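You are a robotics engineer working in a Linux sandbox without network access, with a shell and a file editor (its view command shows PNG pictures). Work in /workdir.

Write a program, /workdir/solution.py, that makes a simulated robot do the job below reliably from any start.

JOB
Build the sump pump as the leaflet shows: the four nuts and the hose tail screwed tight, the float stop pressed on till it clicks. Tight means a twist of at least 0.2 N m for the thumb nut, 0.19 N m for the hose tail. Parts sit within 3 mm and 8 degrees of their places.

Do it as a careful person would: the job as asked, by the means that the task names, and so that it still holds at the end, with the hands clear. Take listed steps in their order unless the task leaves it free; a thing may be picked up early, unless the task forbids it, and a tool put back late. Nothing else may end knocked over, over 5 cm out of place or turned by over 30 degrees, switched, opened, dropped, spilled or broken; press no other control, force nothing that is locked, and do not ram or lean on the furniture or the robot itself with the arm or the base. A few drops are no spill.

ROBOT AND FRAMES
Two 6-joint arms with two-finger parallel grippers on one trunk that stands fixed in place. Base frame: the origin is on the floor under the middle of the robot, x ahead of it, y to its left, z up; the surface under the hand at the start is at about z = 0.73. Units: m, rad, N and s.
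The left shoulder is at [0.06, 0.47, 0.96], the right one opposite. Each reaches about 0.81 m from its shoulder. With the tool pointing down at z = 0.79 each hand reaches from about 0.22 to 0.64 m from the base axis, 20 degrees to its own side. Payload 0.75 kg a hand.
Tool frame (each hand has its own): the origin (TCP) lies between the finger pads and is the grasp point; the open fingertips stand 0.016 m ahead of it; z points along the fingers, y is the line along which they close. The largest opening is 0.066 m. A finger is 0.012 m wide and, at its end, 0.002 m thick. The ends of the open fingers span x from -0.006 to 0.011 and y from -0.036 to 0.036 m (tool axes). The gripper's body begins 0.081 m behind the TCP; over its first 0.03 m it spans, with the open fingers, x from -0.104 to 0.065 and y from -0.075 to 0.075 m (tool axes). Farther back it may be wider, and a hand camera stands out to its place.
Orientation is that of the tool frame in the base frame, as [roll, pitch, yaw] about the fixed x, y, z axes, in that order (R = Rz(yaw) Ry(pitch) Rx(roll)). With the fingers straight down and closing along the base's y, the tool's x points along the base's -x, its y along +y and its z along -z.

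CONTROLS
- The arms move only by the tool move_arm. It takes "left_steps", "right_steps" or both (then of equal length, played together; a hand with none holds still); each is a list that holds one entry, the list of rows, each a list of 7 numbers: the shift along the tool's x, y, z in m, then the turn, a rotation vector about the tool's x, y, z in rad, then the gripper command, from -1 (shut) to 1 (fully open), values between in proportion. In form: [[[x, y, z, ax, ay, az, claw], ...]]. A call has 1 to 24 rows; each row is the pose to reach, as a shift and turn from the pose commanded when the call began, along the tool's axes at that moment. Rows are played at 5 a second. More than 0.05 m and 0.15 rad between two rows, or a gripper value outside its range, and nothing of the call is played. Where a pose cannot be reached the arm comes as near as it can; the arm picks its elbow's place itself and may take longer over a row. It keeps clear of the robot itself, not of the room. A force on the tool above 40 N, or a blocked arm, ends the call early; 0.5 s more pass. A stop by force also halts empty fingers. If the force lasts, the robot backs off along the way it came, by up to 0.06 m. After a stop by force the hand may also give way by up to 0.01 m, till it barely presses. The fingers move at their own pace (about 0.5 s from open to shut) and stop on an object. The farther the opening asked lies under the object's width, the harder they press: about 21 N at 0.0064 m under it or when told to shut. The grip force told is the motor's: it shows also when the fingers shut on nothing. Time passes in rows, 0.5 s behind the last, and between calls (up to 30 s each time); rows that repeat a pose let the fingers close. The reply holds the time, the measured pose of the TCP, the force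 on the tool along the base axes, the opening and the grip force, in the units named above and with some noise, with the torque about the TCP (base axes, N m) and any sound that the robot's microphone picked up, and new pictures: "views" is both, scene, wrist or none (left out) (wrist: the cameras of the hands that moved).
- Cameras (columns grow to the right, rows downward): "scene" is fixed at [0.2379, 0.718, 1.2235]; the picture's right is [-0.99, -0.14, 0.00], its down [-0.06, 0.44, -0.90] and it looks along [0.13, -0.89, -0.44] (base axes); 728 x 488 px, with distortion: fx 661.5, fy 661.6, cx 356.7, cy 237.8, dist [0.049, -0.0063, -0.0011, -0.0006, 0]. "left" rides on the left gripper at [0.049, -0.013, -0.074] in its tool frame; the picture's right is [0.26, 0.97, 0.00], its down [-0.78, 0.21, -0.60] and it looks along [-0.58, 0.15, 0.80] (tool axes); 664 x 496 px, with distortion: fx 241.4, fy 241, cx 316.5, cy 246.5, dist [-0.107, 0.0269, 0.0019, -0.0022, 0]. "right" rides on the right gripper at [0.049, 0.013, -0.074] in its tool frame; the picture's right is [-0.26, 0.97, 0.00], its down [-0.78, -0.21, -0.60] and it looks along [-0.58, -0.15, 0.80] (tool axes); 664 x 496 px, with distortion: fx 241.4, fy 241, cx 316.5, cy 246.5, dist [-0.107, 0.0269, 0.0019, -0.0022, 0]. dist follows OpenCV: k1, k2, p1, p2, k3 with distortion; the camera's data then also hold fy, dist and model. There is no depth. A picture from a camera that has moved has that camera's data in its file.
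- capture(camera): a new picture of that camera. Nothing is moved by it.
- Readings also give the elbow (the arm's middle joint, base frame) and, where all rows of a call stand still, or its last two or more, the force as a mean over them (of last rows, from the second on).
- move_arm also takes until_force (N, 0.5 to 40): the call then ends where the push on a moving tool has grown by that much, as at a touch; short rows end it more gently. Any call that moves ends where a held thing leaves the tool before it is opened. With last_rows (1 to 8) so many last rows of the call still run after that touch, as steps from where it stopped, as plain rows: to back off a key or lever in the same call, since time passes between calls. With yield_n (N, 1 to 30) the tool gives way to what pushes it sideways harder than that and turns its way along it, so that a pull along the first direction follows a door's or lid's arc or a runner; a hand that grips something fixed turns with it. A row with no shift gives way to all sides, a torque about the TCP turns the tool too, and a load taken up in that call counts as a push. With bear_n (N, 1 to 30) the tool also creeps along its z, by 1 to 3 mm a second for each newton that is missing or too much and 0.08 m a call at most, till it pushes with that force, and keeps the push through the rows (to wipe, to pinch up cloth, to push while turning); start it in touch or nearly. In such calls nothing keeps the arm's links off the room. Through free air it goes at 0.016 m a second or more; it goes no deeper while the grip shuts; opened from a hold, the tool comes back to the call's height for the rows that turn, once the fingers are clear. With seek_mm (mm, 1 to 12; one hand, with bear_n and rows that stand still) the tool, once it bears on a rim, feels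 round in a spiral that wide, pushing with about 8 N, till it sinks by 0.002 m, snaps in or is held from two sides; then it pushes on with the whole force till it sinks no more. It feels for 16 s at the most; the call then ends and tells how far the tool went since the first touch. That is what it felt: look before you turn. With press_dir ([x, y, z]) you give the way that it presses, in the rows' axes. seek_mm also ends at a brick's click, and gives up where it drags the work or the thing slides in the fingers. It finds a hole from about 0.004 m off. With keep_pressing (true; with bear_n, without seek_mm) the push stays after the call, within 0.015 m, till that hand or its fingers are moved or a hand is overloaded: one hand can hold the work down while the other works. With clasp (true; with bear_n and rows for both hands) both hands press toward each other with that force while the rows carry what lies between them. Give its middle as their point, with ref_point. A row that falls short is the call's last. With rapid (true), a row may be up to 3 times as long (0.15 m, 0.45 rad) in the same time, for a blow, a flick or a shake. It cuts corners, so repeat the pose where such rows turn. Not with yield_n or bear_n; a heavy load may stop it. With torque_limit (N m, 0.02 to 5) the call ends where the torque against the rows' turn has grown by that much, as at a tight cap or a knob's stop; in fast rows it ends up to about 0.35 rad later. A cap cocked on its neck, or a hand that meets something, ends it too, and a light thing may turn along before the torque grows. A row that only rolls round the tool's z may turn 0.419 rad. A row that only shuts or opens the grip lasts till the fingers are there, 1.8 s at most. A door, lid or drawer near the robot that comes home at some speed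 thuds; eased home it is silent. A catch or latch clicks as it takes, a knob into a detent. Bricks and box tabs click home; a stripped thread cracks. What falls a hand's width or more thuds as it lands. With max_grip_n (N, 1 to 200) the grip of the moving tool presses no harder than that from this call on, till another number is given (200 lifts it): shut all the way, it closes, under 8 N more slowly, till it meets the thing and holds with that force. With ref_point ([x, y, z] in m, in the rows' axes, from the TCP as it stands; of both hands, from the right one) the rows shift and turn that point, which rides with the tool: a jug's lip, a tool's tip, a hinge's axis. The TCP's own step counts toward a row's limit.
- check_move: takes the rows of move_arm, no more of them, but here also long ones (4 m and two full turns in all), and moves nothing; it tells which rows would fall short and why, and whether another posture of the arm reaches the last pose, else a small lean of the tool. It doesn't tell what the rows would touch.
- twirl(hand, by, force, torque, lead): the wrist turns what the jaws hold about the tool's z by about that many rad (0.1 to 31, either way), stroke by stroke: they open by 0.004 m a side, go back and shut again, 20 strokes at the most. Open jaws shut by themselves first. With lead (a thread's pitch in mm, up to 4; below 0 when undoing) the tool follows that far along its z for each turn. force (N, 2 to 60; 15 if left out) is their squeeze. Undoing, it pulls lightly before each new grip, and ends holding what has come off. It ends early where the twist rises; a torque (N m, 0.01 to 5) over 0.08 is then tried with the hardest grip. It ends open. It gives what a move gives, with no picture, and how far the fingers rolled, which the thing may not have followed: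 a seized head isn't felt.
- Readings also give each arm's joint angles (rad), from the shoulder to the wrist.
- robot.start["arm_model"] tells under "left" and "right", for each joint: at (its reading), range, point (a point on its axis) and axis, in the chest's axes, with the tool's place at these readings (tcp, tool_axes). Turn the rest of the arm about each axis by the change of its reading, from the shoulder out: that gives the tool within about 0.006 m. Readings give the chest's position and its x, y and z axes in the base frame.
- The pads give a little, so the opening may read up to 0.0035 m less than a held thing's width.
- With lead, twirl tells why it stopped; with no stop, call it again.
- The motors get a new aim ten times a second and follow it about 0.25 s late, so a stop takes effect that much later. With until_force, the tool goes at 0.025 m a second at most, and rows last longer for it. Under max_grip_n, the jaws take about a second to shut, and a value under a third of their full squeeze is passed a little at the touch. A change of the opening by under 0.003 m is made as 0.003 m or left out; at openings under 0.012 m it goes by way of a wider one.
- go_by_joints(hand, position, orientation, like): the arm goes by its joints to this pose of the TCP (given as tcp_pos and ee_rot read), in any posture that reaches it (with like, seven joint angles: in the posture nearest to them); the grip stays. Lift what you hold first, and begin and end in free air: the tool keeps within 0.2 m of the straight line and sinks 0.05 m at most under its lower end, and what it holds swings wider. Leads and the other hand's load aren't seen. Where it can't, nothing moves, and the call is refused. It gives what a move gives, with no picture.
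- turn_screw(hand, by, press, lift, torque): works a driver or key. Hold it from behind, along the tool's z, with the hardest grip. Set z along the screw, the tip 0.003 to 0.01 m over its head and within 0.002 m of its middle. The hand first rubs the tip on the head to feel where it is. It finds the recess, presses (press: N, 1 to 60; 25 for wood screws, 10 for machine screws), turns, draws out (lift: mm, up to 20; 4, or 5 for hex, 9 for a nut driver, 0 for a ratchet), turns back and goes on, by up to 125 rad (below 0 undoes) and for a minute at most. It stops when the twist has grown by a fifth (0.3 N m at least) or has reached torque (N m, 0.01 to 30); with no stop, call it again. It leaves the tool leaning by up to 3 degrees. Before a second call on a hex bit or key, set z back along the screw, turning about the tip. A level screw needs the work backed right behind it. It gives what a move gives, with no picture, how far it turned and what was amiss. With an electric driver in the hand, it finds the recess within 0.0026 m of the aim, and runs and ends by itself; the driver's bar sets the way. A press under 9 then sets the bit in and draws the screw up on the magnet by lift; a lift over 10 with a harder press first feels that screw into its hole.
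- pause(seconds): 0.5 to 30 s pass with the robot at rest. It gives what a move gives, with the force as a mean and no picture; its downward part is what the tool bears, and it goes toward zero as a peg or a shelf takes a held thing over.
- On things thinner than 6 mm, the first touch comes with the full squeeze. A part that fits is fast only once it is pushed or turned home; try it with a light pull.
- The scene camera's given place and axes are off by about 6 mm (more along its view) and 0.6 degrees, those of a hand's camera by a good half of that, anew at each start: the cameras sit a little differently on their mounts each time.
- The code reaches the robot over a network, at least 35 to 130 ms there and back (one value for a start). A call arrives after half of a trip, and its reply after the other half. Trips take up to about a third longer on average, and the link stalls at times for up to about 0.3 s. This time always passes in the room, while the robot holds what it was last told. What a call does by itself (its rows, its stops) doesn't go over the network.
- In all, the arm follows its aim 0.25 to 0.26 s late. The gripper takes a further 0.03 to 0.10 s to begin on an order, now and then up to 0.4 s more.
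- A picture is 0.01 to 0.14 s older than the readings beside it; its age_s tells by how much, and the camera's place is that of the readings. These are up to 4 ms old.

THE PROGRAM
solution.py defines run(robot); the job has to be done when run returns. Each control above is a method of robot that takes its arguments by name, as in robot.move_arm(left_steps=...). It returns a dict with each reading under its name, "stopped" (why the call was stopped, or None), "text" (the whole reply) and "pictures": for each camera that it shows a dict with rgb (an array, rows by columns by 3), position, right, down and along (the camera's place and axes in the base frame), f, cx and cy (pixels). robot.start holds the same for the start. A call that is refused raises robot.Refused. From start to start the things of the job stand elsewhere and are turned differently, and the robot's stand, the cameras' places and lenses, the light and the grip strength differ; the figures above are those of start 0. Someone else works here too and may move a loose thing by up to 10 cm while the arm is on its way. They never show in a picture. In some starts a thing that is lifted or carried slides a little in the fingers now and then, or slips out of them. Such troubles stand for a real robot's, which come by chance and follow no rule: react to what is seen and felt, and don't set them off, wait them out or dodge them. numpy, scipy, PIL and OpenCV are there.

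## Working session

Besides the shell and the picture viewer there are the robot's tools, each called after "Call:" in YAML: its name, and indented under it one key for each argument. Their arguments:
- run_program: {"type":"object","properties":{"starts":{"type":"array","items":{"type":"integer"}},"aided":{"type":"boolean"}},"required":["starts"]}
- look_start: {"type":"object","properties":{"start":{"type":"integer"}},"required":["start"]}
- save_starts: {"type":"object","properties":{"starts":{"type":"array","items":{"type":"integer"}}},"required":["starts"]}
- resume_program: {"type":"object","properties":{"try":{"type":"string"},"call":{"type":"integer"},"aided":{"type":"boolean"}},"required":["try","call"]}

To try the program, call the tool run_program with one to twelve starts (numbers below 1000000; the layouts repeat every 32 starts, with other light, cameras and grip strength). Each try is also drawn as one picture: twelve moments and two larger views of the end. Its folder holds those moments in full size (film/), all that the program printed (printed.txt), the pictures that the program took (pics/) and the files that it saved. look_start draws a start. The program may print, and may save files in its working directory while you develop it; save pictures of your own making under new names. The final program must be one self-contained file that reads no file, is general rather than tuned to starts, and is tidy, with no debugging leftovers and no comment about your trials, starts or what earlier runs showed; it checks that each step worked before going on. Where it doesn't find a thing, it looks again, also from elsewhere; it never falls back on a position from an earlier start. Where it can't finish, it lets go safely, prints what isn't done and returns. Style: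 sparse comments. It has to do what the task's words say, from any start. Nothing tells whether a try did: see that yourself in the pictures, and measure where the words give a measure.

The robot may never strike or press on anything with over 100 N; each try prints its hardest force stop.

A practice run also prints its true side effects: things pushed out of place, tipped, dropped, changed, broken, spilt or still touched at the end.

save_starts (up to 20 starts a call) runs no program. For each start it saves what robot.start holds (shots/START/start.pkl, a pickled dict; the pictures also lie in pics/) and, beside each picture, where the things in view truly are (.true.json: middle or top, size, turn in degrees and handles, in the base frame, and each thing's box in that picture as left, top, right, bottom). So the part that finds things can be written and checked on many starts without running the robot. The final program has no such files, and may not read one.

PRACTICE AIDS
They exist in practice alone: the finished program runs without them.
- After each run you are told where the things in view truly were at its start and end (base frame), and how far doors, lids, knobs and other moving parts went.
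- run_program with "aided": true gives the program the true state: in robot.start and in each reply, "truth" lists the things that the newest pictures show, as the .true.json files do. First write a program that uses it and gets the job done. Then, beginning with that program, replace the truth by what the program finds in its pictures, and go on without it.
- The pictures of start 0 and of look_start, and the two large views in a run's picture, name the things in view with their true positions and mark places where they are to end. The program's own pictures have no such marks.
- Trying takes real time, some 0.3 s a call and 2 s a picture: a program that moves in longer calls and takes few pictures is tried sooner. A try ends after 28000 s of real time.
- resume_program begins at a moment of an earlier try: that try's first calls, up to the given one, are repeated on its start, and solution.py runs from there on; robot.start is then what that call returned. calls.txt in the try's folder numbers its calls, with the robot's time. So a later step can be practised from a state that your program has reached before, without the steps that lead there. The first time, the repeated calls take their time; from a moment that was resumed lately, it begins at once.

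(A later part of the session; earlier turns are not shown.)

```bash
cd /workdir; cat src/j_handling.py
```

```text
# ---------------------------------------------------------------- taking and setting down

SPINS = np.array([pose(rot(Z * a * DEG)) for a in range(0, 360, 15)])
PADS = TIP - Z * 0.005
RELAY_TOLL = 1.5
Stance = collections.namedtuple('Stance', 'cost arm T tool width opening')
Move = collections.namedtuple('Move', 'cost take put direct')


def twins(kind, T, flipped=False):
    """The poses in which a part looks and fits as it does in this one."""
    if not kind.round:
        return T[None]
    if T[2, 2] < 0.99:
        T = T @ pose(rot(Z * np.arctan2(T[2, 1], T[2, 0])))
    ends = [T] + [T @ turn(Y * np.pi, kind.shape.middle)] * bool(flipped and kind.two_way and T[2, 2] < 0.7)
    return np.concatenate([end @ SPINS for end in ends])


def headroom(T, kind):
    """How far a part has to be lifted for the journey."""
    return max(0.045, CRUISE - skin_balls(kind.shape, T)[:, 2].min())


class Handler(Bench):
    """Takes parts and sets them down."""

    def __init__(self, robot):
        super().__init__(robot)
        self.failures, self.dice = 0, np.random.default_rng(1)

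    def spots(self, part, avoid):
        """Free places on the board: for each the part's equal poses there, and a toll."""
        kind = part.kind
        free = (beyond(self.board, GRID) < 0.012).astype(np.uint8)
        for shape, T in self.bodies(part) + self.racks:
            cv2.fillConvexPoly(free, cv2.convexHull(cells(apply(T, shape.skin()))[:, ::-1].copy()), 0)
        room = cv2.distanceTransform(free, cv2.DIST_L2, 5) * PITCH_XY
        ways = [(S[:3, :3], SPINS[:1], 0) for S in SPINS[::2]]
        if kind.round:
            ways = [(np.eye(3), SPINS[::2], 2 * (kind is SHAFT))]
            if kind is SHAFT or (part.T[2, 2] < 0.7 and kind not in (WASHER, SEAL)):
                ways += [(S[:3, :3] @ rot(Y * np.pi / 2), SPINS[::12], 1) for S in SPINS[::3]]
        for x, y in itertools.product(np.arange(-0.135, 0.136, 0.03), np.arange(-0.36, 0.361, 0.03)):
            point = apply(self.board, (x, y, 0))
            for R, spins, toll in ways if norm(point - avoid) > 0.06 + kind.radius else []:
                T = resting(kind, R, point, BOARD)
                least = room[tuple(cells(apply(T, kind.shape.skin()[::3])).T)].min()
                if least > 0.012:
                    yield T @ spins, toll + 20 * max(0, 0.035 - least)

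    def stance(self, part, grasp, poses, strains, rise, taking, things):
        """The best of these ways for the hand to stand at a part, or None."""
        arm, hold, width, _ = grasp
        best, things = None, things + [(part.kind.shape, None)]
        for k in np.argsort(strains):
            if not strains[k] < (best.cost if best else np.inf):
                break
            tool, things[-1] = poses[k] @ hold, (part.kind.shape, poses[k])
            for extra, toll in ((0.014, 0), (0.008, 0.3)) if taking else ((0.007, 0),):
                opening = min(width + extra, OPEN)
                balls = moved(tool, hand_balls(int(opening / MM)))
                balls[:, 3] += np.clip(0.08 * (np.linalg.norm(balls[:, :3] - apply(tool, TIP), axis=1) - opening / 2), 0, 0.006)
                room = 0.004
                for height in (0, 0.01, 0.025, (0.025 + rise) / 2, rise):
                    if room > -0.004:
                        room = clearance(balls + (0, 0, height, 0), things if taking else things[:-1], room)
                cost = strains[k] + toll + 250 * (0.004 - room)
                if room > (-0.003 if part.arm else -0.001) and (best is None or cost < best.cost):
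                    best = Stance(cost, arm, poses[k], tool, width, opening)
                if room == 0.004:
                    break
        return best

    def plan(self, part, goal, rise, spots=()):
        """The first move on the cheapest way to a goal, straight or by one of the spots; None if there is none.

        Costs begin as what the joints alone allow, and the room for the hand is checked only where it matters.
        """
        kind, things = part.kind, self.things(part)
        grasps = [(arm, *grasp) for arm in self.arms for grasp in kind.grasps]
        grasps += [(part.arm, inv(part.held), part.arm.width, 0)] if part.arm else []
        stops = [twins(kind, part.T, True), twins(kind, part.T if goal is None else goal)] + [s for s, _ in spots]
        rises = [headroom(part.T, kind), rise] + [headroom(s[0], kind) for s, _ in spots]
        sizes = [len(s) for s in stops]
        poses, ends = np.concatenate(stops), np.cumsum([0] + sizes)
        lifts = np.repeat([shift(Z * h) for h in rises], sizes, 0)
        strains = self.dice.random((len(grasps), len(poses))) * 0.4 * min(self.failures, 3)
        for row, grasp in zip(strains, grasps):
            tools, spare = poses @ grasp[1], not (part.arm and grasp is grasps[-1])
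            row += np.maximum(*(strain(grasp[0].shoulder, T, spare) for T in (tools, lifts @ tools)))
            row += np.where(tools[:, 2, 2] < -0.1, 2 * abs(tools[:, 2, 1]), np.inf)
            row[ends[1]:ends[2]] += np.inf if goal is None else self.blindness(tools[ends[1]:ends[2]], rise)
        costs = np.minimum.reduceat(strains, ends[:-1], 1)
        base, known, unknown = np.array([[g[3]] for g in grasps]), {}, np.ones(costs.shape, bool)
        if part.arm:
            costs[:, 0], costs[-1, 0], unknown[:, 0], known[len(grasps) - 1, 0] = np.inf, 0, False, None
        tolls = np.array([np.inf, 0] + [RELAY_TOLL * (1 + part.relays) + toll for _, toll in spots])
        hope = np.array([12 + 3 * (1 - s[0, 2, 2]) + 5 * norm(s[0, :3, 3] - self.foot.T[:3, 3]) for s in stops])
        hope += np.inf if part.relays > 2 else 0
        while True:
            guess = costs + (len(known) / 150) ** 2 * unknown
            there, on = base + guess + guess[:, :1], (base + guess + guess[:, 1:2])[:len(grasps) - bool(part.arm)]
            rest = np.minimum(on.min(0), hope) * (np.arange(len(stops)) != 1)
            total = there.min(0) + rest + tolls
            stop = total.argmin()
            if total[stop] == np.inf or (goal is not None and costs[:, 1].min() == np.inf):
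                return None
            first, second = there[:, stop].argmin(), on[:, stop].argmin()
            needed = [(first, 0), (first, stop)] + [(second, 1), (second, stop)] * bool(stop > 1 and rest[stop] < hope[stop])
            g, s = next((key for key in needed if key not in known), (None, None))
            if g is None:
                return Move(total[stop], known[first, 0], known[first, stop], stop == 1)
            known[g, s] = self.stance(part, grasps[g], stops[s], strains[g, ends[s]:ends[s + 1]], rises[s],
                                      s != 1 and not (part.arm and g == len(grasps) - 1), things)
            costs[g, s], unknown[g, s] = known[g, s].cost if known[g, s] else np.inf, False

    def blindness(self, tools, rise):
        """A cost for tool poses from which the camera sees little of the pump above the fingers."""
        P = apply(self.foot.T, FOOT.shape.skin()[::25]) - Z * rise / 2
        x, y, z = np.moveaxis((P - tools[:, None, :3, 3]) @ tools[:, :3, :3] - (0.049, 0, -0.074), -1, 0)
        shown = ((x > -0.5 * z) & (x < 0.15 * z) & (abs(y) < 1.1 * z)).mean(1)
        return 3 * np.maximum(0, 0.3 - shown)

    def bring(self, part, goal, rise, avoid=Z):
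        """Get a part into a hand that can put it at the goal, and return the stance there.

        With no goal the part is set down on a free spot.
        """
        for _ in range(10):
            if not part.arm and (part.lost or part.unsure) and (part.lost or not self.inspect(part)):
                if not self.search(part):
                    raise Trouble(f'the {part.kind.name} was not found')
            aim = None if part.unsure else goal
            move = self.plan(part, aim, rise)
            if move is None or move.cost > RELAY_TOLL + 0.6:
                move = self.plan(part, aim, rise, list(self.spots(part, avoid)))
            show(part, move)  #D
            if move is None:
                self.unblock(part, goal is not None)
            elif not part.arm:
                self.take(part, move.take)
            elif move.direct:
                return move.put
            else:
                self.set_down(part, move.put)
                if goal is None:
                    return None
        raise Trouble(f'the {part.kind.name} could not be brought to its place')

    def unblock(self, part, allowed):
        """Move the nearest loose neighbour out of the way of a part."""
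        skin = skin_balls(*part.body)
        gaps = {p: clearance(skin, [p.body], 0.07) for p in self.parts if p.place is None and not p.lost and p is not part}
        if part.arm or not allowed or min(gaps.values(), default=1) >= 0.07:
            part.unsure = True
            raise Trouble(f'no way was found to move the {part.kind.name}')
        self.bring(min(gaps, key=gaps.get), None, 0, part.middle)

    def seize(self, part, stance):
        arm, kind, rise = stance.arm, part.kind, headroom(part.T, part.kind)
        part.T, hold = stance.T, inv(stance.T) @ stance.tool
        lean = 0.02 if part.T[2, 2] > 0.995 else 0.07
        self.visit(arm, lifted(stance.tool, rise), stance.opening)
        for height, side, reach in ((0.022, 0.005, 0.014), (0, 0.001, 0.004)):
            cov = doubt(sigmas(side, min(side, 0.003), lean, lean * (2 - 1.9 * kind.round)))
            guesses = [part.T @ turn(lean * S[:3, 0], kind.shape.middle) for S in SPINS[::6] if lean > 0.05]
            found = self.see(arm.picture(), part, part.T, cov, reach, guesses=guesses)
            if not found.good:
                part.unsure = True
                raise Trouble(f'the {kind.name} is not where it was')
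            part.T, part.score = found.T, found.score
            x = gap(stance.T, found.T)
            if norm(x[:3]) > 0.015 or norm(x[3:]) > 0.2:
                raise Trouble(f'the {kind.name} has been moved')
            arm.settle(lifted(part.T @ hold, height), within=0.001 if height else 0.0006, tries=2 if height else 3)
        if apply(stance.tool, TIP)[2] < BOARD + 0.002 and kind in (WASHER, SEAL):
            arm.go(lifted(arm.T, -0.003), pace=0.002, touching=True)
        log('at', gap(part.T @ hold, arm.T)[:3] / MM)  #D
        arm.clasp(0)
        log('grip', arm.width / MM, stance.width / MM, arm.reply[arm.name + '_grip_force'])  #D
        if abs(arm.width + 0.001 - stance.width) > 0.003:
            part.unsure = True
            self.release(arm, stance.opening)
            raise Trouble(f'the fingers missed the {kind.name}')
        part.arm, part.held, part.width, part.shape, arm.load = arm, inv(arm.T) @ part.T, arm.width, kind.shape, part

    def take(self, part, stance):
        self.seize(part, stance)
        self.lift(stance.arm)
        self.see_load(stance.arm, stance.arm.picture(), 0.0012)

    def lift(self, arm):
        """Go straight up until the hand and its load are free to travel."""
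        balls, obstacles = moved(arm.T, arm.balls()), self.obstacles()
        height = next((h for h in np.arange(0, 0.13, 0.005) if clearance(balls + (0, 0, h, 0), obstacles) > 0.012), 0.13)
        if height:
            arm.rise(height + 0.002)

    def see_load(self, arm, view, spread=0.0007):
        """Fit the held part; where it has slid or swung between the pads, find it there."""
        part = arm.load
        T, in_pads = arm.T @ part.held, shift(-PADS) @ part.held
        found = self.see(view, part, T, doubt([spread] * 3 + [0.025, 0.04, 0.025], in_pads))
        if found.score < max(SEEN, part.score - 0.15) and found.count > 20:
            guesses = [arm.T @ turn(Y * a * DEG, PADS) @ part.held for a in range(-84, 90, 12) if a]
            wide = self.see(view, part, T, doubt([0.008, 0.001, 0.008, 0.04, 0.7, 0.1], in_pads), 0.016, None, guesses,
                            arm.T[:3, [0, 2]].T)
            found = wide if wide.score > found.score + 0.08 else found
        if found.count > 20 and found.score < SEEN - 0.07:
            part.T, part.unsure = T, True
            raise Trouble(f'the {part.kind.name} is not seen in the fingers')
        part.T, part.held, part.score, part.unsure = found.T, inv(arm.T) @ found.T, found.score, False

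    def release(self, arm, opening):
        part = arm.load
        arm.go(arm.T, touching=True)
        if part:
            part.T, part.arm, part.held, arm.load = arm.T @ part.held, None, None, None
        arm.clasp(opening)
        arm.rise(0.02, pace=0.004)
        self.lift(arm)

    def lower(self, arm, goal, floor, stride, lag=0.0045):
        """Lower the load to a height over the goal; False if it is held up on the way."""
        aim = arm.height(goal)
        while aim > floor:
            aim = max(aim - stride, floor)
            arm.go(arm.over(goal, aim), pace=0.002, touching=True)
            log('  lower', aim / MM, gap(goal, arm.T @ arm.load.held)[:3] / MM, arm.reply[arm.name + '_wrist_force'])  #D
            if arm.height(goal) > aim + lag:
                return False
        return True

    def set_down(self, part, stance):
        arm = stance.arm
        self.visit(arm, arm.over(stance.T, CRUISE - BOARD))
        if not part.unsure:
            self.see_load(arm, arm.picture())
        arm.settle(arm.over(stance.T, 0.03 if part.unsure else 0.009), within=0.0015, tries=2)
        self.lower(arm, stance.T, -0.02 if part.unsure else -0.009, 0.004)
        self.release(arm, stance.opening)
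        found = self.see(arm.picture(), part, stance.T, doubt(sigmas(0.003, 0.002, 0.03, 0.05 - 0.048 * part.kind.round)), 0.008)
        part.T, part.unsure = found.T if found.good else stance.T, not found.good or found.T[2, 2] < 0.99
        part.relays += 1

    def recover(self):
        """After trouble: note what has left the fingers, and get both hands into free air."""
        for arm in self.arms:
            part = arm.load
            if part and arm.width < 0.4 * part.width:
                part.T, part.arm, part.held, part.lost, arm.load = arm.T @ part.held, None, None, True, None
            if not arm.load and arm.opening < arm.width - 0.002:
                arm.clasp(arm.width + 0.007)
            self.lift(arm)
```

```bash
cd /workdir; cat src/k_fitting.py
```

```text
# ---------------------------------------------------------------- building the pump

class Seat:
    """Where a part comes to rest on its guide, with heights over that (mm).

    entry: it meets its stud, rod or bore; clear: it passes over all else; lift: the hand needs room from here up;
    loose: it may be let go; floor: the hand lowers it no farther; thread: how far it is screwed on from there.
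    """

    def __init__(self, kind, at, entry, clear=0, guide=FOOT, lift=0, loose=4.5, floor=-5, thread=0):
        self.kind, self.guide, self.at, self.part, self.done = kind, guide, np.array(at) * MM, None, False
        self.entry, self.clear, self.lift = entry * MM, max(entry, clear) * MM, lift * MM
        self.loose, self.floor, self.thread = loose * MM, floor * MM, thread * MM


def leaflet():
    crosswise = [STUDS[k] for k in (0, 2, 1, 3)]
    return [Seat(SHAFT, (0, 0, 3.5), 13.7, 20), Seat(SCREEN, (0, 0, 0), 17.2, 80),
            Seat(BUSH, (0, 0, 13.7), 60.3, guide=SHAFT), Seat(CASING, (0, 0, 17.2), 43.5, 62),
            Seat(IMPELLER, (0, 0, 22.7), 51.3, guide=SHAFT), Seat(SEAL, (0, 0, 19.1), 7, 42, CASING, 36, 8.5, 0),
            Seat(MOTOR, (0, 0, 42), 18.7, 38),
            *[Seat(WASHER, (*at, 48), 12.7, lift=5, loose=10.4, floor=4) for at in crosswise],
            *[Seat(NUT, (*at, 55.2), 5.5, 8, thread=5.2) for at in crosswise],
            Seat(VALVE, (*OUTLET, 20), 23.7, guide=CASING, floor=-2),
            Seat(TAIL, (*OUTLET, 39), 5, 17, CASING, thread=6),
            Seat(FLOAT, (*ROD, 7.5), 84.5), Seat(STOP, (*ROD, 83), 9, loose=10.5, floor=1)]


# How the fingers take a threaded part: its width there, and their height over its final place.
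WRENCH = {NUT: (0.0255, 0.0045), TAIL: (0.0226, 0.030), STOP: (0.0, 0.0158)}


class Fitter(Handler):
    """Fits the parts one after the other."""

    def __init__(self, robot):
        super().__init__(robot)
        self.seats, self.troubles = leaflet(), (Trouble, robot.Refused)
        self.perch = Seat(WASHER, (*ROD, 82), 10, floor=0)

    def stretch(self, T):
        """How far the hands have to stretch for the studs of a foot at this pose; most so across the motor."""
        studs = apply(T, np.c_[STUDS, np.zeros(4)] * MM)[:, :2]
        ways = np.array([arm.shoulder[:2] - studs for arm in self.arms])
        across = np.maximum(0, (unit(ways) * unit(T[:2, 3] - studs)).sum(-1))
        return (np.maximum(0, np.linalg.norm(ways, axis=-1) - 0.58) * (1 + 2 * across ** 2)).min(0).max()

    def draw_near(self):
        """Slide the bare foot by a few centimetres if its far studs are hard to reach."""
        foot, options = self.foot, []
        others, start = self.bodies(foot) + self.racks, foot.T
        outline = FOOT.shape.skin()[FOOT.shape.skin()[:, 2] < 0][::3]
        room, overhang = min(clearance(skin_balls(*foot.body), others), 0.012), beyond(self.board, apply(start, outline)).max()
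        for x, y, yaw in itertools.product(np.arange(-40, 1, 8) * MM, np.arange(-40, 41, 8) * MM, (0, 8, -8, 16, -16)):
            T = shift((x, y, 0)) @ start @ pose(rot(Z * yaw * DEG))
            if norm((T - self.origin)[:2, 3]) < 0.041 and beyond(self.board, apply(T, outline)).max() <= max(overhang, 0):
                options.append((self.stretch(T) + 0.1 * np.hypot(x, y) + 0.0002 * abs(yaw), T))
        for cost, T in sorted(options, key=lambda o: o[0]):
            if cost > self.stretch(start) - 0.012:
                return
            if all(clearance(skin_balls(FOOT.shape, start @ step(gap(start, T) * u)), others, room) >= room - 0.002 for u in (1, 0.5)):
                move = self.plan(foot, T, 0.01)
                show(foot, move)  #D
                log('DRAW', self.stretch(start), self.stretch(T), (T - start)[:3, 3] / MM, gap(start, T)[5] / DEG)  #D
                if move:
                    arm = move.take.arm
                    self.seize(foot, move.take)
                    try:
                        arm.settle(foot.T @ inv(start) @ T @ inv(foot.held), within=0.002, tries=2, pace=0.004)
                    finally:
                        self.release(arm, move.take.opening)
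                    self.find_pump(arm)
                return

    def guide(self, seat):
        return next(p for p in self.parts if p.kind is seat.guide and p.place is not None)

    def site(self, seat):
        return self.guide(seat).T @ shift(seat.at)

    def spots(self, part, avoid):
        """A washer can also pass from hand to hand on the tip of the float rod."""
        yield from super().spots(part, avoid)
        perch = self.site(self.perch)
        if part.kind is WASHER and clearance(skin_balls(WASHER.shape, perch), self.bodies(self.foot)) > 0.005:
            yield perch @ SPINS, 0

    def set_down(self, part, stance):
        if stance.T[2, 3] < PLATE + 0.07 or part.kind is not WASHER:
            return super().set_down(part, stance)
        self.insert(part, stance, self.perch, 0.025)
        part.place, part.relays = None, part.relays + 1

    def aim(self, arm, seat, fresh):
        """Look at the load, the pump and the part that guides the load."""
        view, guide = arm.picture(), self.guide(seat)
        if arm.load:
            self.see_load(arm, view)
        if not self.locate(view, fresh) and fresh:
            self.find_pump(arm)
            raise Trouble('the pump was not seen well')
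        if guide.kind is SHAFT:
            upright = self.foot.T @ shift(guide.place[:3, 3])
            guesses = [guide.T] + [upright @ pose(rot(S[:3, 0] * 0.04)) for S in SPINS[::4] if fresh]
            found = self.see(view, guide, upright if fresh else guide.T,
                             doubt(sigmas(0.0003, 0.0003, 0.04 if fresh else 0.006, 0.002)), guesses=guesses)
            if found.count > 20 and found.score > 0.35:
                guide.place = pose((inv(self.foot.T) @ found.T)[:3, :3], guide.place[:3, 3])
        elif guide.kind is CASING:
            found = self.see(view, guide, guide.T, doubt(sigmas(0.0003, 0.0001, 0.001, 0.004)))
            if found.count > 60 and found.good:
                guide.place = level(inv(self.foot.T) @ found.T, guide.place[2, 3])
        guide.T = self.foot.T @ guide.place
        return view

    def wiggle(self, arm, goal, radius, press):
        """Circle with the load while it presses lightly; True if it sinks."""
        before = arm.height(goal)
        radii = radius * np.minimum(np.minimum(np.arange(1, 25) / 12, np.arange(23, -1, -1) / 3), 1)
        poses = [shift(r * rot(Z * 0.8 * k) @ X) @ arm.over(goal, before - press) for k, r in enumerate(radii)]
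        arm.play(solve(arm.shoulder, np.array(poses)), touching=True)
        log('  wiggle', radius / MM, gap(goal, arm.T @ arm.load.held)[:3] / MM, arm.reply[arm.name + '_wrist_force'])  #D
        return arm.height(goal) < before - 0.0015

    def insert(self, part, stance, seat, rise):
        """Lower a held part into its seat and let go of it."""
        arm, held, site = stance.arm, part.held, self.site(seat)
        spin = pose((inv(site) @ stance.T)[:3, :3])
        tool = arm.over(site @ spin, rise)
        aside = shift(-0.025 * unit(tool[:3, 0] * (1, 1, 0))) @ tool
        self.visit(arm, aside if seat.guide is SHAFT and strain(arm.shoulder, aside) < np.inf else tool)
        heights = [seat.clear + 0.007] + [seat.entry + 0.008] * bool(seat.clear > seat.entry + 0.015) + [seat.entry + 0.004]
        for k, height in enumerate(heights):
            self.aim(arm, seat, k == 0)
            goal, slip = self.site(seat) @ spin, gap(held, part.held)
            if norm(slip[:3]) > 0.005 or norm(slip[3:]) > 0.12 or norm((goal - site)[:3, 3]) > 0.018:
                raise Trouble(f'the {part.kind.name} has to be aimed anew')
            arm.settle(arm.over(goal, height), part.held[:3, 3], 0.0004, 3 if height == heights[-1] else 2)
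        log('  start', gap(goal, arm.T @ part.held)[:3] / MM, gap(goal, arm.T @ part.held)[3:] / DEG)  #D
        arm.heard, lag, radii = '', 0.003 if part.kind is WASHER else 0.0045, [0.0015, 0.003]
        for _ in range(5):
            if self.lower(arm, goal, max(seat.entry - 0.008, seat.floor), 0.003, lag):
                self.lower(arm, goal, seat.floor, 0.005, lag)
            left = arm.height(goal) - seat.loose
            if left < -0.0025 or not radii or (left < -0.0005 and len(radii) < 2):
                break
            if not self.wiggle(arm, goal, radii[0], lag - 0.001):
                radii.pop(0)
        self.see_load(arm, arm.picture())
        left = arm.height(goal) - max(seat.loose, (seat.entry - 0.008) * (self.failures > 1))
        log('  left', left / MM, gap(goal, arm.T @ part.held)[:3] / MM, gap(goal, arm.T @ part.held)[3:] / DEG)  #D
        if left > 0 or angle(part.T[:3, 2], goal[:3, 2]) > 0.25:
            raise Trouble(f'the {part.kind.name} does not go in')
        if part.kind is STOP:
            self.push(arm, 0.018)
        self.release(arm, arm.width + 0.007)
        part.T, part.place, seat.part = goal, inv(self.foot.T) @ goal, part
        self.check(arm, seat)

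    def push(self, arm, depth):
        """Press down by steps until something is heard to snap home."""
        start = arm.T
        for down in np.arange(0.003, depth + 0.001, 0.003):
            if not self.snapped():
                arm.go(lifted(start, -down), pace=0.002, touching=True)
                log('  push', down / MM, (arm.T - start)[2, 3] / MM, arm.reply[arm.name + '_wrist_force'], arm.heard)  #D

    def snapped(self):
        return any(word in arm.heard for arm in self.arms for word in ('snap', 'click'))

    def check(self, arm, seat):
        """See that a part sits in its seat; where it shows elsewhere, it is loose again."""
        part, kind = seat.part, seat.kind
        for close in (False, True):
            for view in self.look(part.middle, 0.17, arm=arm) if close else [arm.picture()]:
                self.locate(view, fresh=close)
                found = self.see(view, part, part.T, doubt(sigmas(0.0012, 0.002, 0.04, 0.02 - 0.018 * kind.round)), 0.004)
                x = gap(part.T, found.T)
                log('CHECK', kind.name, found.good, x[:3] / MM, x[3:] / DEG)  #D
                if found.good and norm(x[:2]) < 0.0035 and x[2] < 0.0035 and norm(x[3:]) < 0.11:
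                    if kind in (CASING, MOTOR):
                        part.place = level(inv(self.foot.T) @ found.T, part.place[2, 3])
                    return
                if close and found.good:
                    part.T, part.place, seat.part = found.T, None, None
                    raise Trouble(f'the {kind.name} does not sit right')
        T, place, part.place = part.T, part.place, None
        if self.search(part):
            seat.part = None
            raise Trouble(f'the {kind.name} fell off')
        part.T, part.place, part.lost = T, place, False

    def wrench(self, seat):
        """The best way to stand over a threaded part: the arm, its lean, and the wrist's range that is free."""
        rolls, things, site = np.arange(-2.8, 2.81, 0.07), self.things(seat.part), self.site(seat)[:3, 3]
        balls, away = hand_balls(round(WRENCH[seat.kind][0] / MM) + 6), unit((site - self.foot.T[:3, 3]) * (1, 1, 0))
        stands, best = [], (np.inf, None)
        for arm, back, out in itertools.product(self.arms, (0, 3, 6, 9, 13, 18, 24, 30, 36), (0, 4, 8, 12)):
            inward = unit((arm.shoulder - site) * (1, 1, 0))
            lean = swing(Z, Z + np.tan(back * DEG) * inward + np.tan(out * DEG) * away)
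            tool = self.grip_pose(seat, arm, lean, 0)
            cost = max(strain(arm.shoulder, T, 0.7) for T in (tool, lifted(tool, 0.025))) + 6 * norm(lean)
            stands.append((cost + 0.3 * self.failures * self.dice.random(), arm, lean, tool))
        for cost, arm, lean, tool in sorted(stands, key=lambda s: s[0]):
            if cost + 0.3 >= best[0]:
                break
            tools = np.array([tool @ pose(rot(Z * roll)) for roll in rolls])
            runs, count = ndimage.label([abs(T[2, 1]) < 0.22 and all(
                clearance(moved(lifted(T, h), balls), things, 0.003) >= 0.003 for h in (0, 0.025)) for T in tools])
            for run in (np.flatnonzero(runs == k + 1)[:42] for k in range(count)):
                total = cost + 16 / len(run) + self.blindness(tools[run[[len(run) // 2]]], 0.03)[0]
                if len(run) > 4 and total < best[0]:
                    best = total, arm, lean, rolls[run[0]], rolls[run[-1]]
        if best[1] is None:
            raise Trouble(f'no hand can turn the {seat.kind.name}')
        return best[1:]

    def grip_pose(self, seat, arm, lean, roll):
        """The tool's pose round a threaded part, with the wrist at this roll."""
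        site = self.site(seat)
        point = apply(site, Z * (WRENCH[seat.kind][1] + 0.004 - seat.thread))
        R = rot(lean) @ rot(swing(Z, site[:3, 2])) @ rot(Z * heading(point - arm.shoulder)) @ DOWN
        return pose(R @ rot(Z * roll), point) @ shift(Z * (0.004 - TIP[2]))

    def stroke(self, arm, q, reach, opening, careful):
        """Open, roll back, shut and roll on. Returns the twist that is left on the wrist."""
        if careful:
            arm.clasp(opening)
            arm.roll(q, [-reach], [opening])
            arm.clasp(0)
            arm.roll(q, [reach] * 2, [0] * 2)
        else:
            arm.roll(q, [arm.q[5] - q[5]] + [-reach] * 4 + [reach] * 2, [opening] * 3 + [0] * 4)
        return -arm.moment @ arm.T[:3, 2]

    def tighten(self, seat):
        """Screw a part down by strokes of the wrist until the pads slip on it at full grip."""
        part, (arm, lean, low, high) = seat.part, self.wrench(seat)
        middle, half, width = (low + high) / 2, (high - low) / 2, WRENCH[seat.kind][0]
        opening, twists, tight = width + 0.007, [], 0
        log('WRENCH', arm.name, norm(lean) / DEG, low / DEG, high / DEG)  #D
        self.visit(arm, lifted(self.grip_pose(seat, arm, lean, middle), 0.03), opening)
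        self.aim(arm, seat, fresh=True)
        arm.settle(lifted(self.grip_pose(seat, arm, lean, middle), 0.012), within=0.001, tries=2)
        while tight < 4:
            turned = 2 * half * len(twists)
            if turned > 2 * np.pi * 1.8 * seat.thread / MM + 6:
                break
            if len(twists) % 12 == 0 and not tight:
                arm.clasp(opening)
                if twists:
                    arm.roll(q, [0], [opening])
                self.aim(arm, seat, fresh=False)
                tool = self.grip_pose(seat, arm, lean, middle)
                arm.settle(tool, within=0.0006)
                q = solve(arm.shoulder, tool)
            twists.append(self.stroke(arm, q, min(half, 0.45) if tight else half, opening, careful=tight > 0))
            log('  stroke', len(twists), twists[-1], arm.width / MM, gap(tool, arm.T)[:3] / MM, arm.reply[arm.name + '_wrist_force'])  #D
            if abs(arm.width - width) > 0.004:
                break
            tight = tight + 1 if twists[-1] > min(np.median(twists[:6]), 0.11) + 0.085 else max(0, tight - 1)
        self.release(arm, opening)
        view = self.aim(arm, seat, fresh=False)
        home = self.site(seat) @ shift(-Z * seat.thread)
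        found = max((self.see(view, part, lifted(home, h), doubt(sigmas(0.0007, 0.003, 0.02, 0.002))) for h in (0, seat.thread)),
                    key=lambda f: f.score)
        left = gap(home, found.T)[2]
        log('TIGHT', part.kind.name, tight, len(twists), left / MM)  #D
        if tight < 4 and not found.good:
            self.check(arm, seat)
        if (tight < 4 and not (found.good and left < 0.002)) or (found.good and left > 0.004):
            raise Trouble(f'the {part.kind.name} is not tight')
        part.T, part.place = home, inv(self.foot.T) @ home

    def press(self, seat):
        """Press the float stop home with the shut fingertips."""
        arm, lean, low, high = self.wrench(seat)
        self.visit(arm, lifted(self.grip_pose(seat, arm, lean, (low + high) / 2), 0.03), 0.004)
        self.aim(arm, seat, fresh=True)
        arm.clasp(0)
        tool = self.grip_pose(seat, arm, lean, (low + high) / 2) @ shift(-X * TIP[0])
        arm.settle(lifted(tool, 0.012))
        self.push(arm, 0.03)
        arm.rise(0.03)
        if not self.snapped():
            raise Trouble('the float stop did not click')

    def mount(self, seat):
        if seat.part is None:
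            rise = max(seat.clear + 0.015, CRUISE - self.site(seat)[2, 3])
            goal = self.site(seat) @ shift(Z * seat.lift)

            def cost(part):
                move = not part.lost and self.plan(part, goal, rise - seat.lift)
                return -1 if part.arm else move.cost if move else 20 + 10 * part.lost + norm(part.middle - goal[:3, 3])
            loose = [p for p in self.parts if p.kind is seat.kind and p.place is None]
            part = min(loose, key=cost) if loose[1:] else loose[0]
            for other in [arm.load for arm in self.arms if arm.load not in (None, part)]:
                self.bring(other, None, 0)
            self.insert(part, self.bring(part, goal, rise - seat.lift), seat, rise)
        if seat.thread:
            self.tighten(seat)
        if seat.kind is STOP and not self.snapped():
            self.press(seat)
        if seat.kind in (CASING, MOTOR, NUT, TAIL, FLOAT):
            self.join(seat.part)

    def persist(self, action, tries):
        """Repeat an action until it works."""
        for self.failures in range(tries):
            try:
                if self.failures:
                    self.recover()
                return action()
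            except self.troubles as trouble:
                log('TROUBLE', trouble)  #D
                checkpoint(self, f'trouble{_ROBOT[0].calls}')  #D
                if self.failures == tries - 1:
                    raise

    def build(self):
        if not self.pump:
            self.persist(self.calibrate, 2)
        if not self.surveyed:
            self.persist(lambda: self.identify(self.survey()), 2)
            checkpoint(self, 'survey')  #D
        if not self.seats[0].done:
            self.origin = self.foot.T
            self.persist(lambda: self.failures < 3 and self.draw_near(), 5)
            checkpoint(self, 'near')  #D
        for seat in self.seats:
            if not seat.done:
                self.persist(lambda: self.mount(seat), 8)
                seat.done = True
                checkpoint(self, f'{self.seats.index(seat):02d}{seat.kind.name.split()[-1]}')  #D

    def leave(self):
        """Set down what the hands hold, and take them out of the way."""
        self.recover()
        for arm in self.arms:
            if arm.load:
                self.bring(arm.load, None, 0)
        for arm in self.arms:
            self.park(arm)


def run(robot):
    fitter = Fitter(robot)
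    for action in (fitter.build, lambda: fitter.persist(fitter.leave, 3)):
        try:
            action()
        except fitter.troubles as trouble:
            print(f'Stopped: {trouble}.')
    missing = [seat.kind.name for seat in fitter.seats if not seat.done]
    print('Not done: ' + ', '.join(missing) if missing else 'The pump is built.')
```

```bash
cd /workdir; cat dev/full.py dev/hooks.py dev/replay.py dev/lg.py dev/sum.py dev/fits.py dev/ed.py; ls runs | tail -15
```

```text
exec(open('/workdir/dev/xarm.py').read())
import traceback
class Abort(BaseException): pass
LIMIT=dict(troubles=6,real=4200,until=None)
_ck=checkpoint; _N=[0]
def checkpoint(b,tag):
    _ck(b,tag)
    _N[0]+=tag.startswith('trouble')
    if _N[0]>=LIMIT['troubles'] or _time.time()-_T0>LIMIT['real'] or (LIMIT['until'] and tag.startswith(LIMIT['until'])): raise Abort(tag)
_run=run
def guarded(f):
    try: f()
    except Abort as e: log('ABORT',e); print('abort',e)
    except Exception: log(traceback.format_exc()); print(traceback.format_exc()[-300:])
def run(robot): guarded(lambda:_run(devrobot(robot)))
def resumed(path,prep=None):
    def run(robot):
        def f():
            b=restore(robot,glob.glob('/workdir/runs/'+path)[0])
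            if prep: prep(b)
            global Fitter; F=Fitter; Fitter=lambda r:b
            try: _run(_ROBOT[0])
            finally: Fitter=F
        guarded(f)
    return run
START=int(os.getcwd().split('start')[-1]) if 'start' in os.getcwd() else -1
def only(pred):
    m=Fitter.mount
    Fitter.mount=lambda s,seat: m(s,seat) if pred(s,seat) else None
def farnut(b,seat):
    d=lambda s:min(norm((b.site(s)[:3,3]-a.shoulder)[:2]) for a in b.arms)
    return seat.kind is NUT and d(seat)==max(d(s) for s in b.seats if s.kind is NUT)
import time as _time
_LOG=[None]; _T0=_time.time()
def _fmt(x): return (np.array2string(x,precision=1,suppress_small=True,max_line_width=300,separator=',').replace(' ','') if isinstance(x,np.ndarray) else f'{x:.2f}' if isinstance(x,float) else str(x))
_ROBOT=[None]
def log(*a):
    r=_ROBOT[0]
    if r is None:
        if VERBOSE[0]: print(*map(_fmt,a))
        return
    if _LOG[0] is None: _LOG[0]=open('log.txt','w')
    print(f'[{r.calls}]',*map(_fmt,a),file=_LOG[0],flush=True)
VERBOSE=[True]
def note(arm,reply):
    ex=[l for l in reply['text'].split('\n') if not l.startswith(('left_','right_','chest','t:','left joints','right joints','left:','right:','stops so far')) and l.strip()]
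    if ex or reply['stopped']: log('   !!',arm.name,'; '.join(ex)[:230])
def devrobot(robot):
    r=Rec(robot); _ROBOT[0]=r; return r
_SH=[0]
def shot(view,part,found,others=()):
    if _ROBOT[0] is None: return
    os.makedirs('fits',exist_ok=True); _SH[0]+=1
    with open('fits.pkl','ab') as f: pickle.dump(dict(call=_ROBOT[0].calls,kind=part.kind.name,P=found.T,score=found.score,**packview(view)),f)
    try: Image.fromarray(overlay(view,[(part.shape,found.T)],s=330,pad=25,others=others,gain=1.5)).save(f"fits/{_ROBOT[0].calls:04d}_{_SH[0]:03d}_{part.kind.name.split()[-1]}.jpg",quality=88)
    except Exception as e: log('shot failed',e)
def show(part,m):
    def st(s): return '-' if s is None else f"{s.arm.name} {s.cost:.1f} at {_fmt(s.T[:3,3]*1e3)} grasp {angle((inv(s.T)@s.tool)[:3,2],-Z)/DEG:.0f} lean {angle(s.tool[:3,2],-Z)/DEG:.0f} w {s.width*1e3:.0f}"
    log('PLAN',part.kind.name,None if m is None else f"{m.cost:.1f} {'direct' if m.direct else 'relay'} take {st(m.take)} put {st(m.put)}")
KINDS={k.name:k for k in list(globals().values()) if isinstance(k,Kind)}
_SHARED={**{'S'+n:k.shape for n,k in KINDS.items()},**{'R'+n:k.racked for n,k in KINDS.items() if k.rack},**{'K'+n:k for n,k in KINDS.items()}}
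_IDS={id(v):k for k,v in _SHARED.items()}
class _P(pickle.Pickler):
    def persistent_id(s,o):
        if id(o) in _IDS: return _IDS[id(o)]
        if isinstance(o,Rec): return 'robot'
        if isinstance(o,View): return 'view'
        if isinstance(o,type) and o.__name__ in globals() and globals()[o.__name__] is o and o.__module__ not in('builtins',) and not o.__module__.startswith(('numpy','scipy')): return 'C'+o.__name__
def checkpoint(b,tag):
    r=_ROBOT[0]
    if r is None: return
    log('checkpoint',tag,'call',r.calls,'t',b.arms[0].reply['t'] if b.arms[0].reply['t']>b.arms[1].reply['t'] else b.arms[1].reply['t'],'real',int(_time.time()-_T0),'cpu',int(_time.process_time()))
    st={k:v for k,v in b.__dict__.items() if k!='troubles'}
    with open(f'ck_{tag}.pkl','wb') as f: _P(f).dump((r.calls,st))
    pickle.dump(TRUTH,open('truth.pkl','wb'))
def thaw(path,r=None,cls=None):
    class U(pickle.Unpickler):
        def persistent_load(s,p): return r if p=='robot' else None if p=='view' else _SHARED[p] if p in _SHARED else globals()[p[1:]]
    calls,st=U(open(path,'rb')).load(); cls=cls or Fitter; b=cls.__new__(cls); b.__dict__.update(st); b.troubles=(Trouble,)
    if r: r.calls=calls; b.troubles=(Trouble,r.Refused)
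    return b
def restore(robot,path): return thaw(path,devrobot(robot))
TRUTH=[]
def truly(kind,T):
    r=_ROBOT[0]
    if r is None or not r.truth: return ''
    lo,hi=kind.shape.bounds(); m=apply(T,(lo+hi)/2); c=[t for t in (r.truth if kind is None else r.known.values()) if t['name']==('stop' if kind is STOP and t['name']=='stop' else kind.name)]
    c=[t for t in r.truth if t['name'] in (kind.name,'stop'*(kind is STOP))] or c
    if not c: return ''
    t=min(c,key=lambda t:norm(m-t['centre'])); d=(m-t['centre'])*1e3
    return f"| err {d[0]:.1f},{d[1]:.1f},{d[2]:.1f} tilt {angle(T[:3,2],Z)/DEG:.1f}/{t['tilt']}"+('' if kind.round else f" yaw {heading(T[:3,0])/DEG:.0f}/{t['yaw']}")
PROBE=[()]
def probe(arm,q,half,opening,tight):
    for lim in PROBE[0] if tight else ():
        arm.clasp(opening); arm.play([q+np.r_[np.zeros(5),-half]],touching=True,rapid=True); arm.clasp(0)
        try: arm.play([q+np.r_[np.zeros(5),r] for r in np.linspace(-half,half,7)[1:]],touching=True,torque_limit=lim); hit=False
        except Trouble as e: hit=True
        log('PROBE',lim,hit,-arm.moment@arm.T[:3,2],'grip',arm.reply[arm.name+'_grip_force'],'roll',(arm.q[5]-q[5]+half)/DEG)
        if not hit: break
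exec(open('/workdir/dev/xarm.py').read())
def replay(run,ck='survey'):
    d=glob.glob(f'/workdir/runs/{run}')[0]; L=readlog(d); b=thaw(d+f'/ck_{ck}.pkl'); views={}
    def view(call):
        name,kw,r,_=L[call]; arm=b.arms[kw['camera']=='left']
        rr=next(l[2] for l in L[call::-1] if arm.name+'_joint angles' in l[2]); arm.read(rr)
        class R: 
            def capture(s,camera): return dict(pictures={camera:loadpic(r['files'][camera])})
        arm.robot=R(); v=arm.picture(); v.truth=r.get('truth'); return v
    return b,L,view
def caps(L,a,b): return [k for k in range(a,min(b+1,len(L))) if L[k][0]=='capture']
def tru(v,kind,T):
    class R2: truth=v.truth; known={}; calls=0
    _ROBOT[0]=R2; r=truly(kind,T); _ROBOT[0]=None; return r
import sys,re,glob
run=glob.glob(f'/workdir/runs/{sys.argv[1]}')[0]; a,b=int(sys.argv[2]),int(sys.argv[3]); pat=sys.argv[4] if len(sys.argv)>4 else ''
for l in open(run+'/log.txt'):
    m=re.match(r'\[(\d+)\]\s+(.*)',l)
    if m and a<=int(m[1])<=b and 'checkpoint trouble' not in l and re.search(pat,m[2]):
        t=re.sub(r'\b(pump|thrust|ceramic|inlet|stud|thumb|check|hose|switch|the|casing(?= seal)) ','',m[2]); t=re.sub(r'(?<![\d.])0\.(\d)',r'.\1',t).replace('-0.,','0,').replace('-0.]','0]').replace('0.,','0,').replace(', ',',').replace('| err','e')
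        t=re.sub(r' yaw \S+','',t) if 'foot' in t else t
        print(m[1],t[:170])
import sys,glob,re
for run in sorted(glob.glob(f'/workdir/runs/{sys.argv[1]}*'),key=lambda r:int(r.split('start')[1])):
    out=[]; ev=[]; last=''
    try: L=open(run+'/log.txt').read().split('\n')
    except FileNotFoundError: continue
    for l in L:
        m=re.match(r'\[(\d+)\]\s+(.*)',l)
        if not m: 
            if 'Error' in l: out.append(l[:150])
            continue
        c,t=m.groups()
        if t.startswith('checkpoint') and 'trouble' not in t:
            w=t.split(); last=f'{w[1]}@{c} t{float(w[5]):.0f} real{w[7]} cpu{w[9]}'
            if ev: out.append(f"{w[1]}@{c}:"+','.join(ev))
            ev=[]
        elif t.startswith('TROUBLE'): ev.append(f'T{c}({t[8:70]})')
        elif t.startswith('wiggle'): ev.append('w')
        elif t.startswith('PLAN') and 'relay take -' in t: ev.append('R')
        elif t.startswith('PLAN') and 'None' in t: ev.append('NOPLAN')
        elif t.startswith('TIGHT'): w=t.split(); ev.append(f'{w[3]}/{w[4]}/{float(w[5]):.1f}')
        elif t.startswith('CHECK') and 'False' in t: ev.append('chk')
        elif t.startswith('inspect failed'): ev.append(f'insp{c}')
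        elif t.startswith('!!') and 'heard' not in t: ev.append(f'!{c}')
        elif t.startswith('!!'): ev.append(f"h{c}({t.split('heard')[1][1:14].strip()})")
        elif t.startswith('ABORT'): ev.append('ABORT')
    print(run.split('/')[-1],'last',last,'|',' '.join(out),'|',','.join(ev))
import sys,glob
sys.path.insert(0,'/workdir/dev')
from PIL import Image,ImageDraw
run=glob.glob(f'/workdir/runs/{sys.argv[1]}*')[0]; a,b=int(sys.argv[2]),int(sys.argv[3]); S=int(sys.argv[4]) if len(sys.argv)>4 else 220; pat=sys.argv[5] if len(sys.argv)>5 else ''
F=[f for f in sorted(glob.glob(run+'/fits/*')) if a<=int(f.split('/')[-1][:4])<=b and pat in f.split('/')[-1]][:30]; cols=min(len(F),1320//S)
m=Image.new('RGB',(S*cols,S*((len(F)+cols-1)//cols)))
for k,f in enumerate(F):
    i=Image.open(f); s=S/max(i.size); i=i.resize((int(i.width*s),int(i.height*s)),Image.LANCZOS); ImageDraw.Draw(i).text((2,2),f.split('/')[-1][:-4],fill=(0,255,255)); m.paste(i,(k%cols*S,k//cols*S))
m.save('/tmp/m.png')
def sub(f,a,b,n=1):
    f='/workdir/src/'+f if not f.startswith('/') else f
    s=open(f).read(); assert a in s,(f,a); assert n!=1 or s.count(a)==1,('ambiguous',f,a); open(f,'w').write(s.replace(a,b))
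def between(f,a,b,new):
    f='/workdir/src/'+f; s=open(f).read(); i=s.index(a); j=s.index(b,i) if b else len(s); open(f,'w').write(s[:i]+new+s[j:])
040_start4
040_start5
040_start8
041_start34
041_start36
041_start37
041_start40
041_start43
041_start44
041_start45
041_start47
041_start55
041_start56
041_start59
041_start61
```

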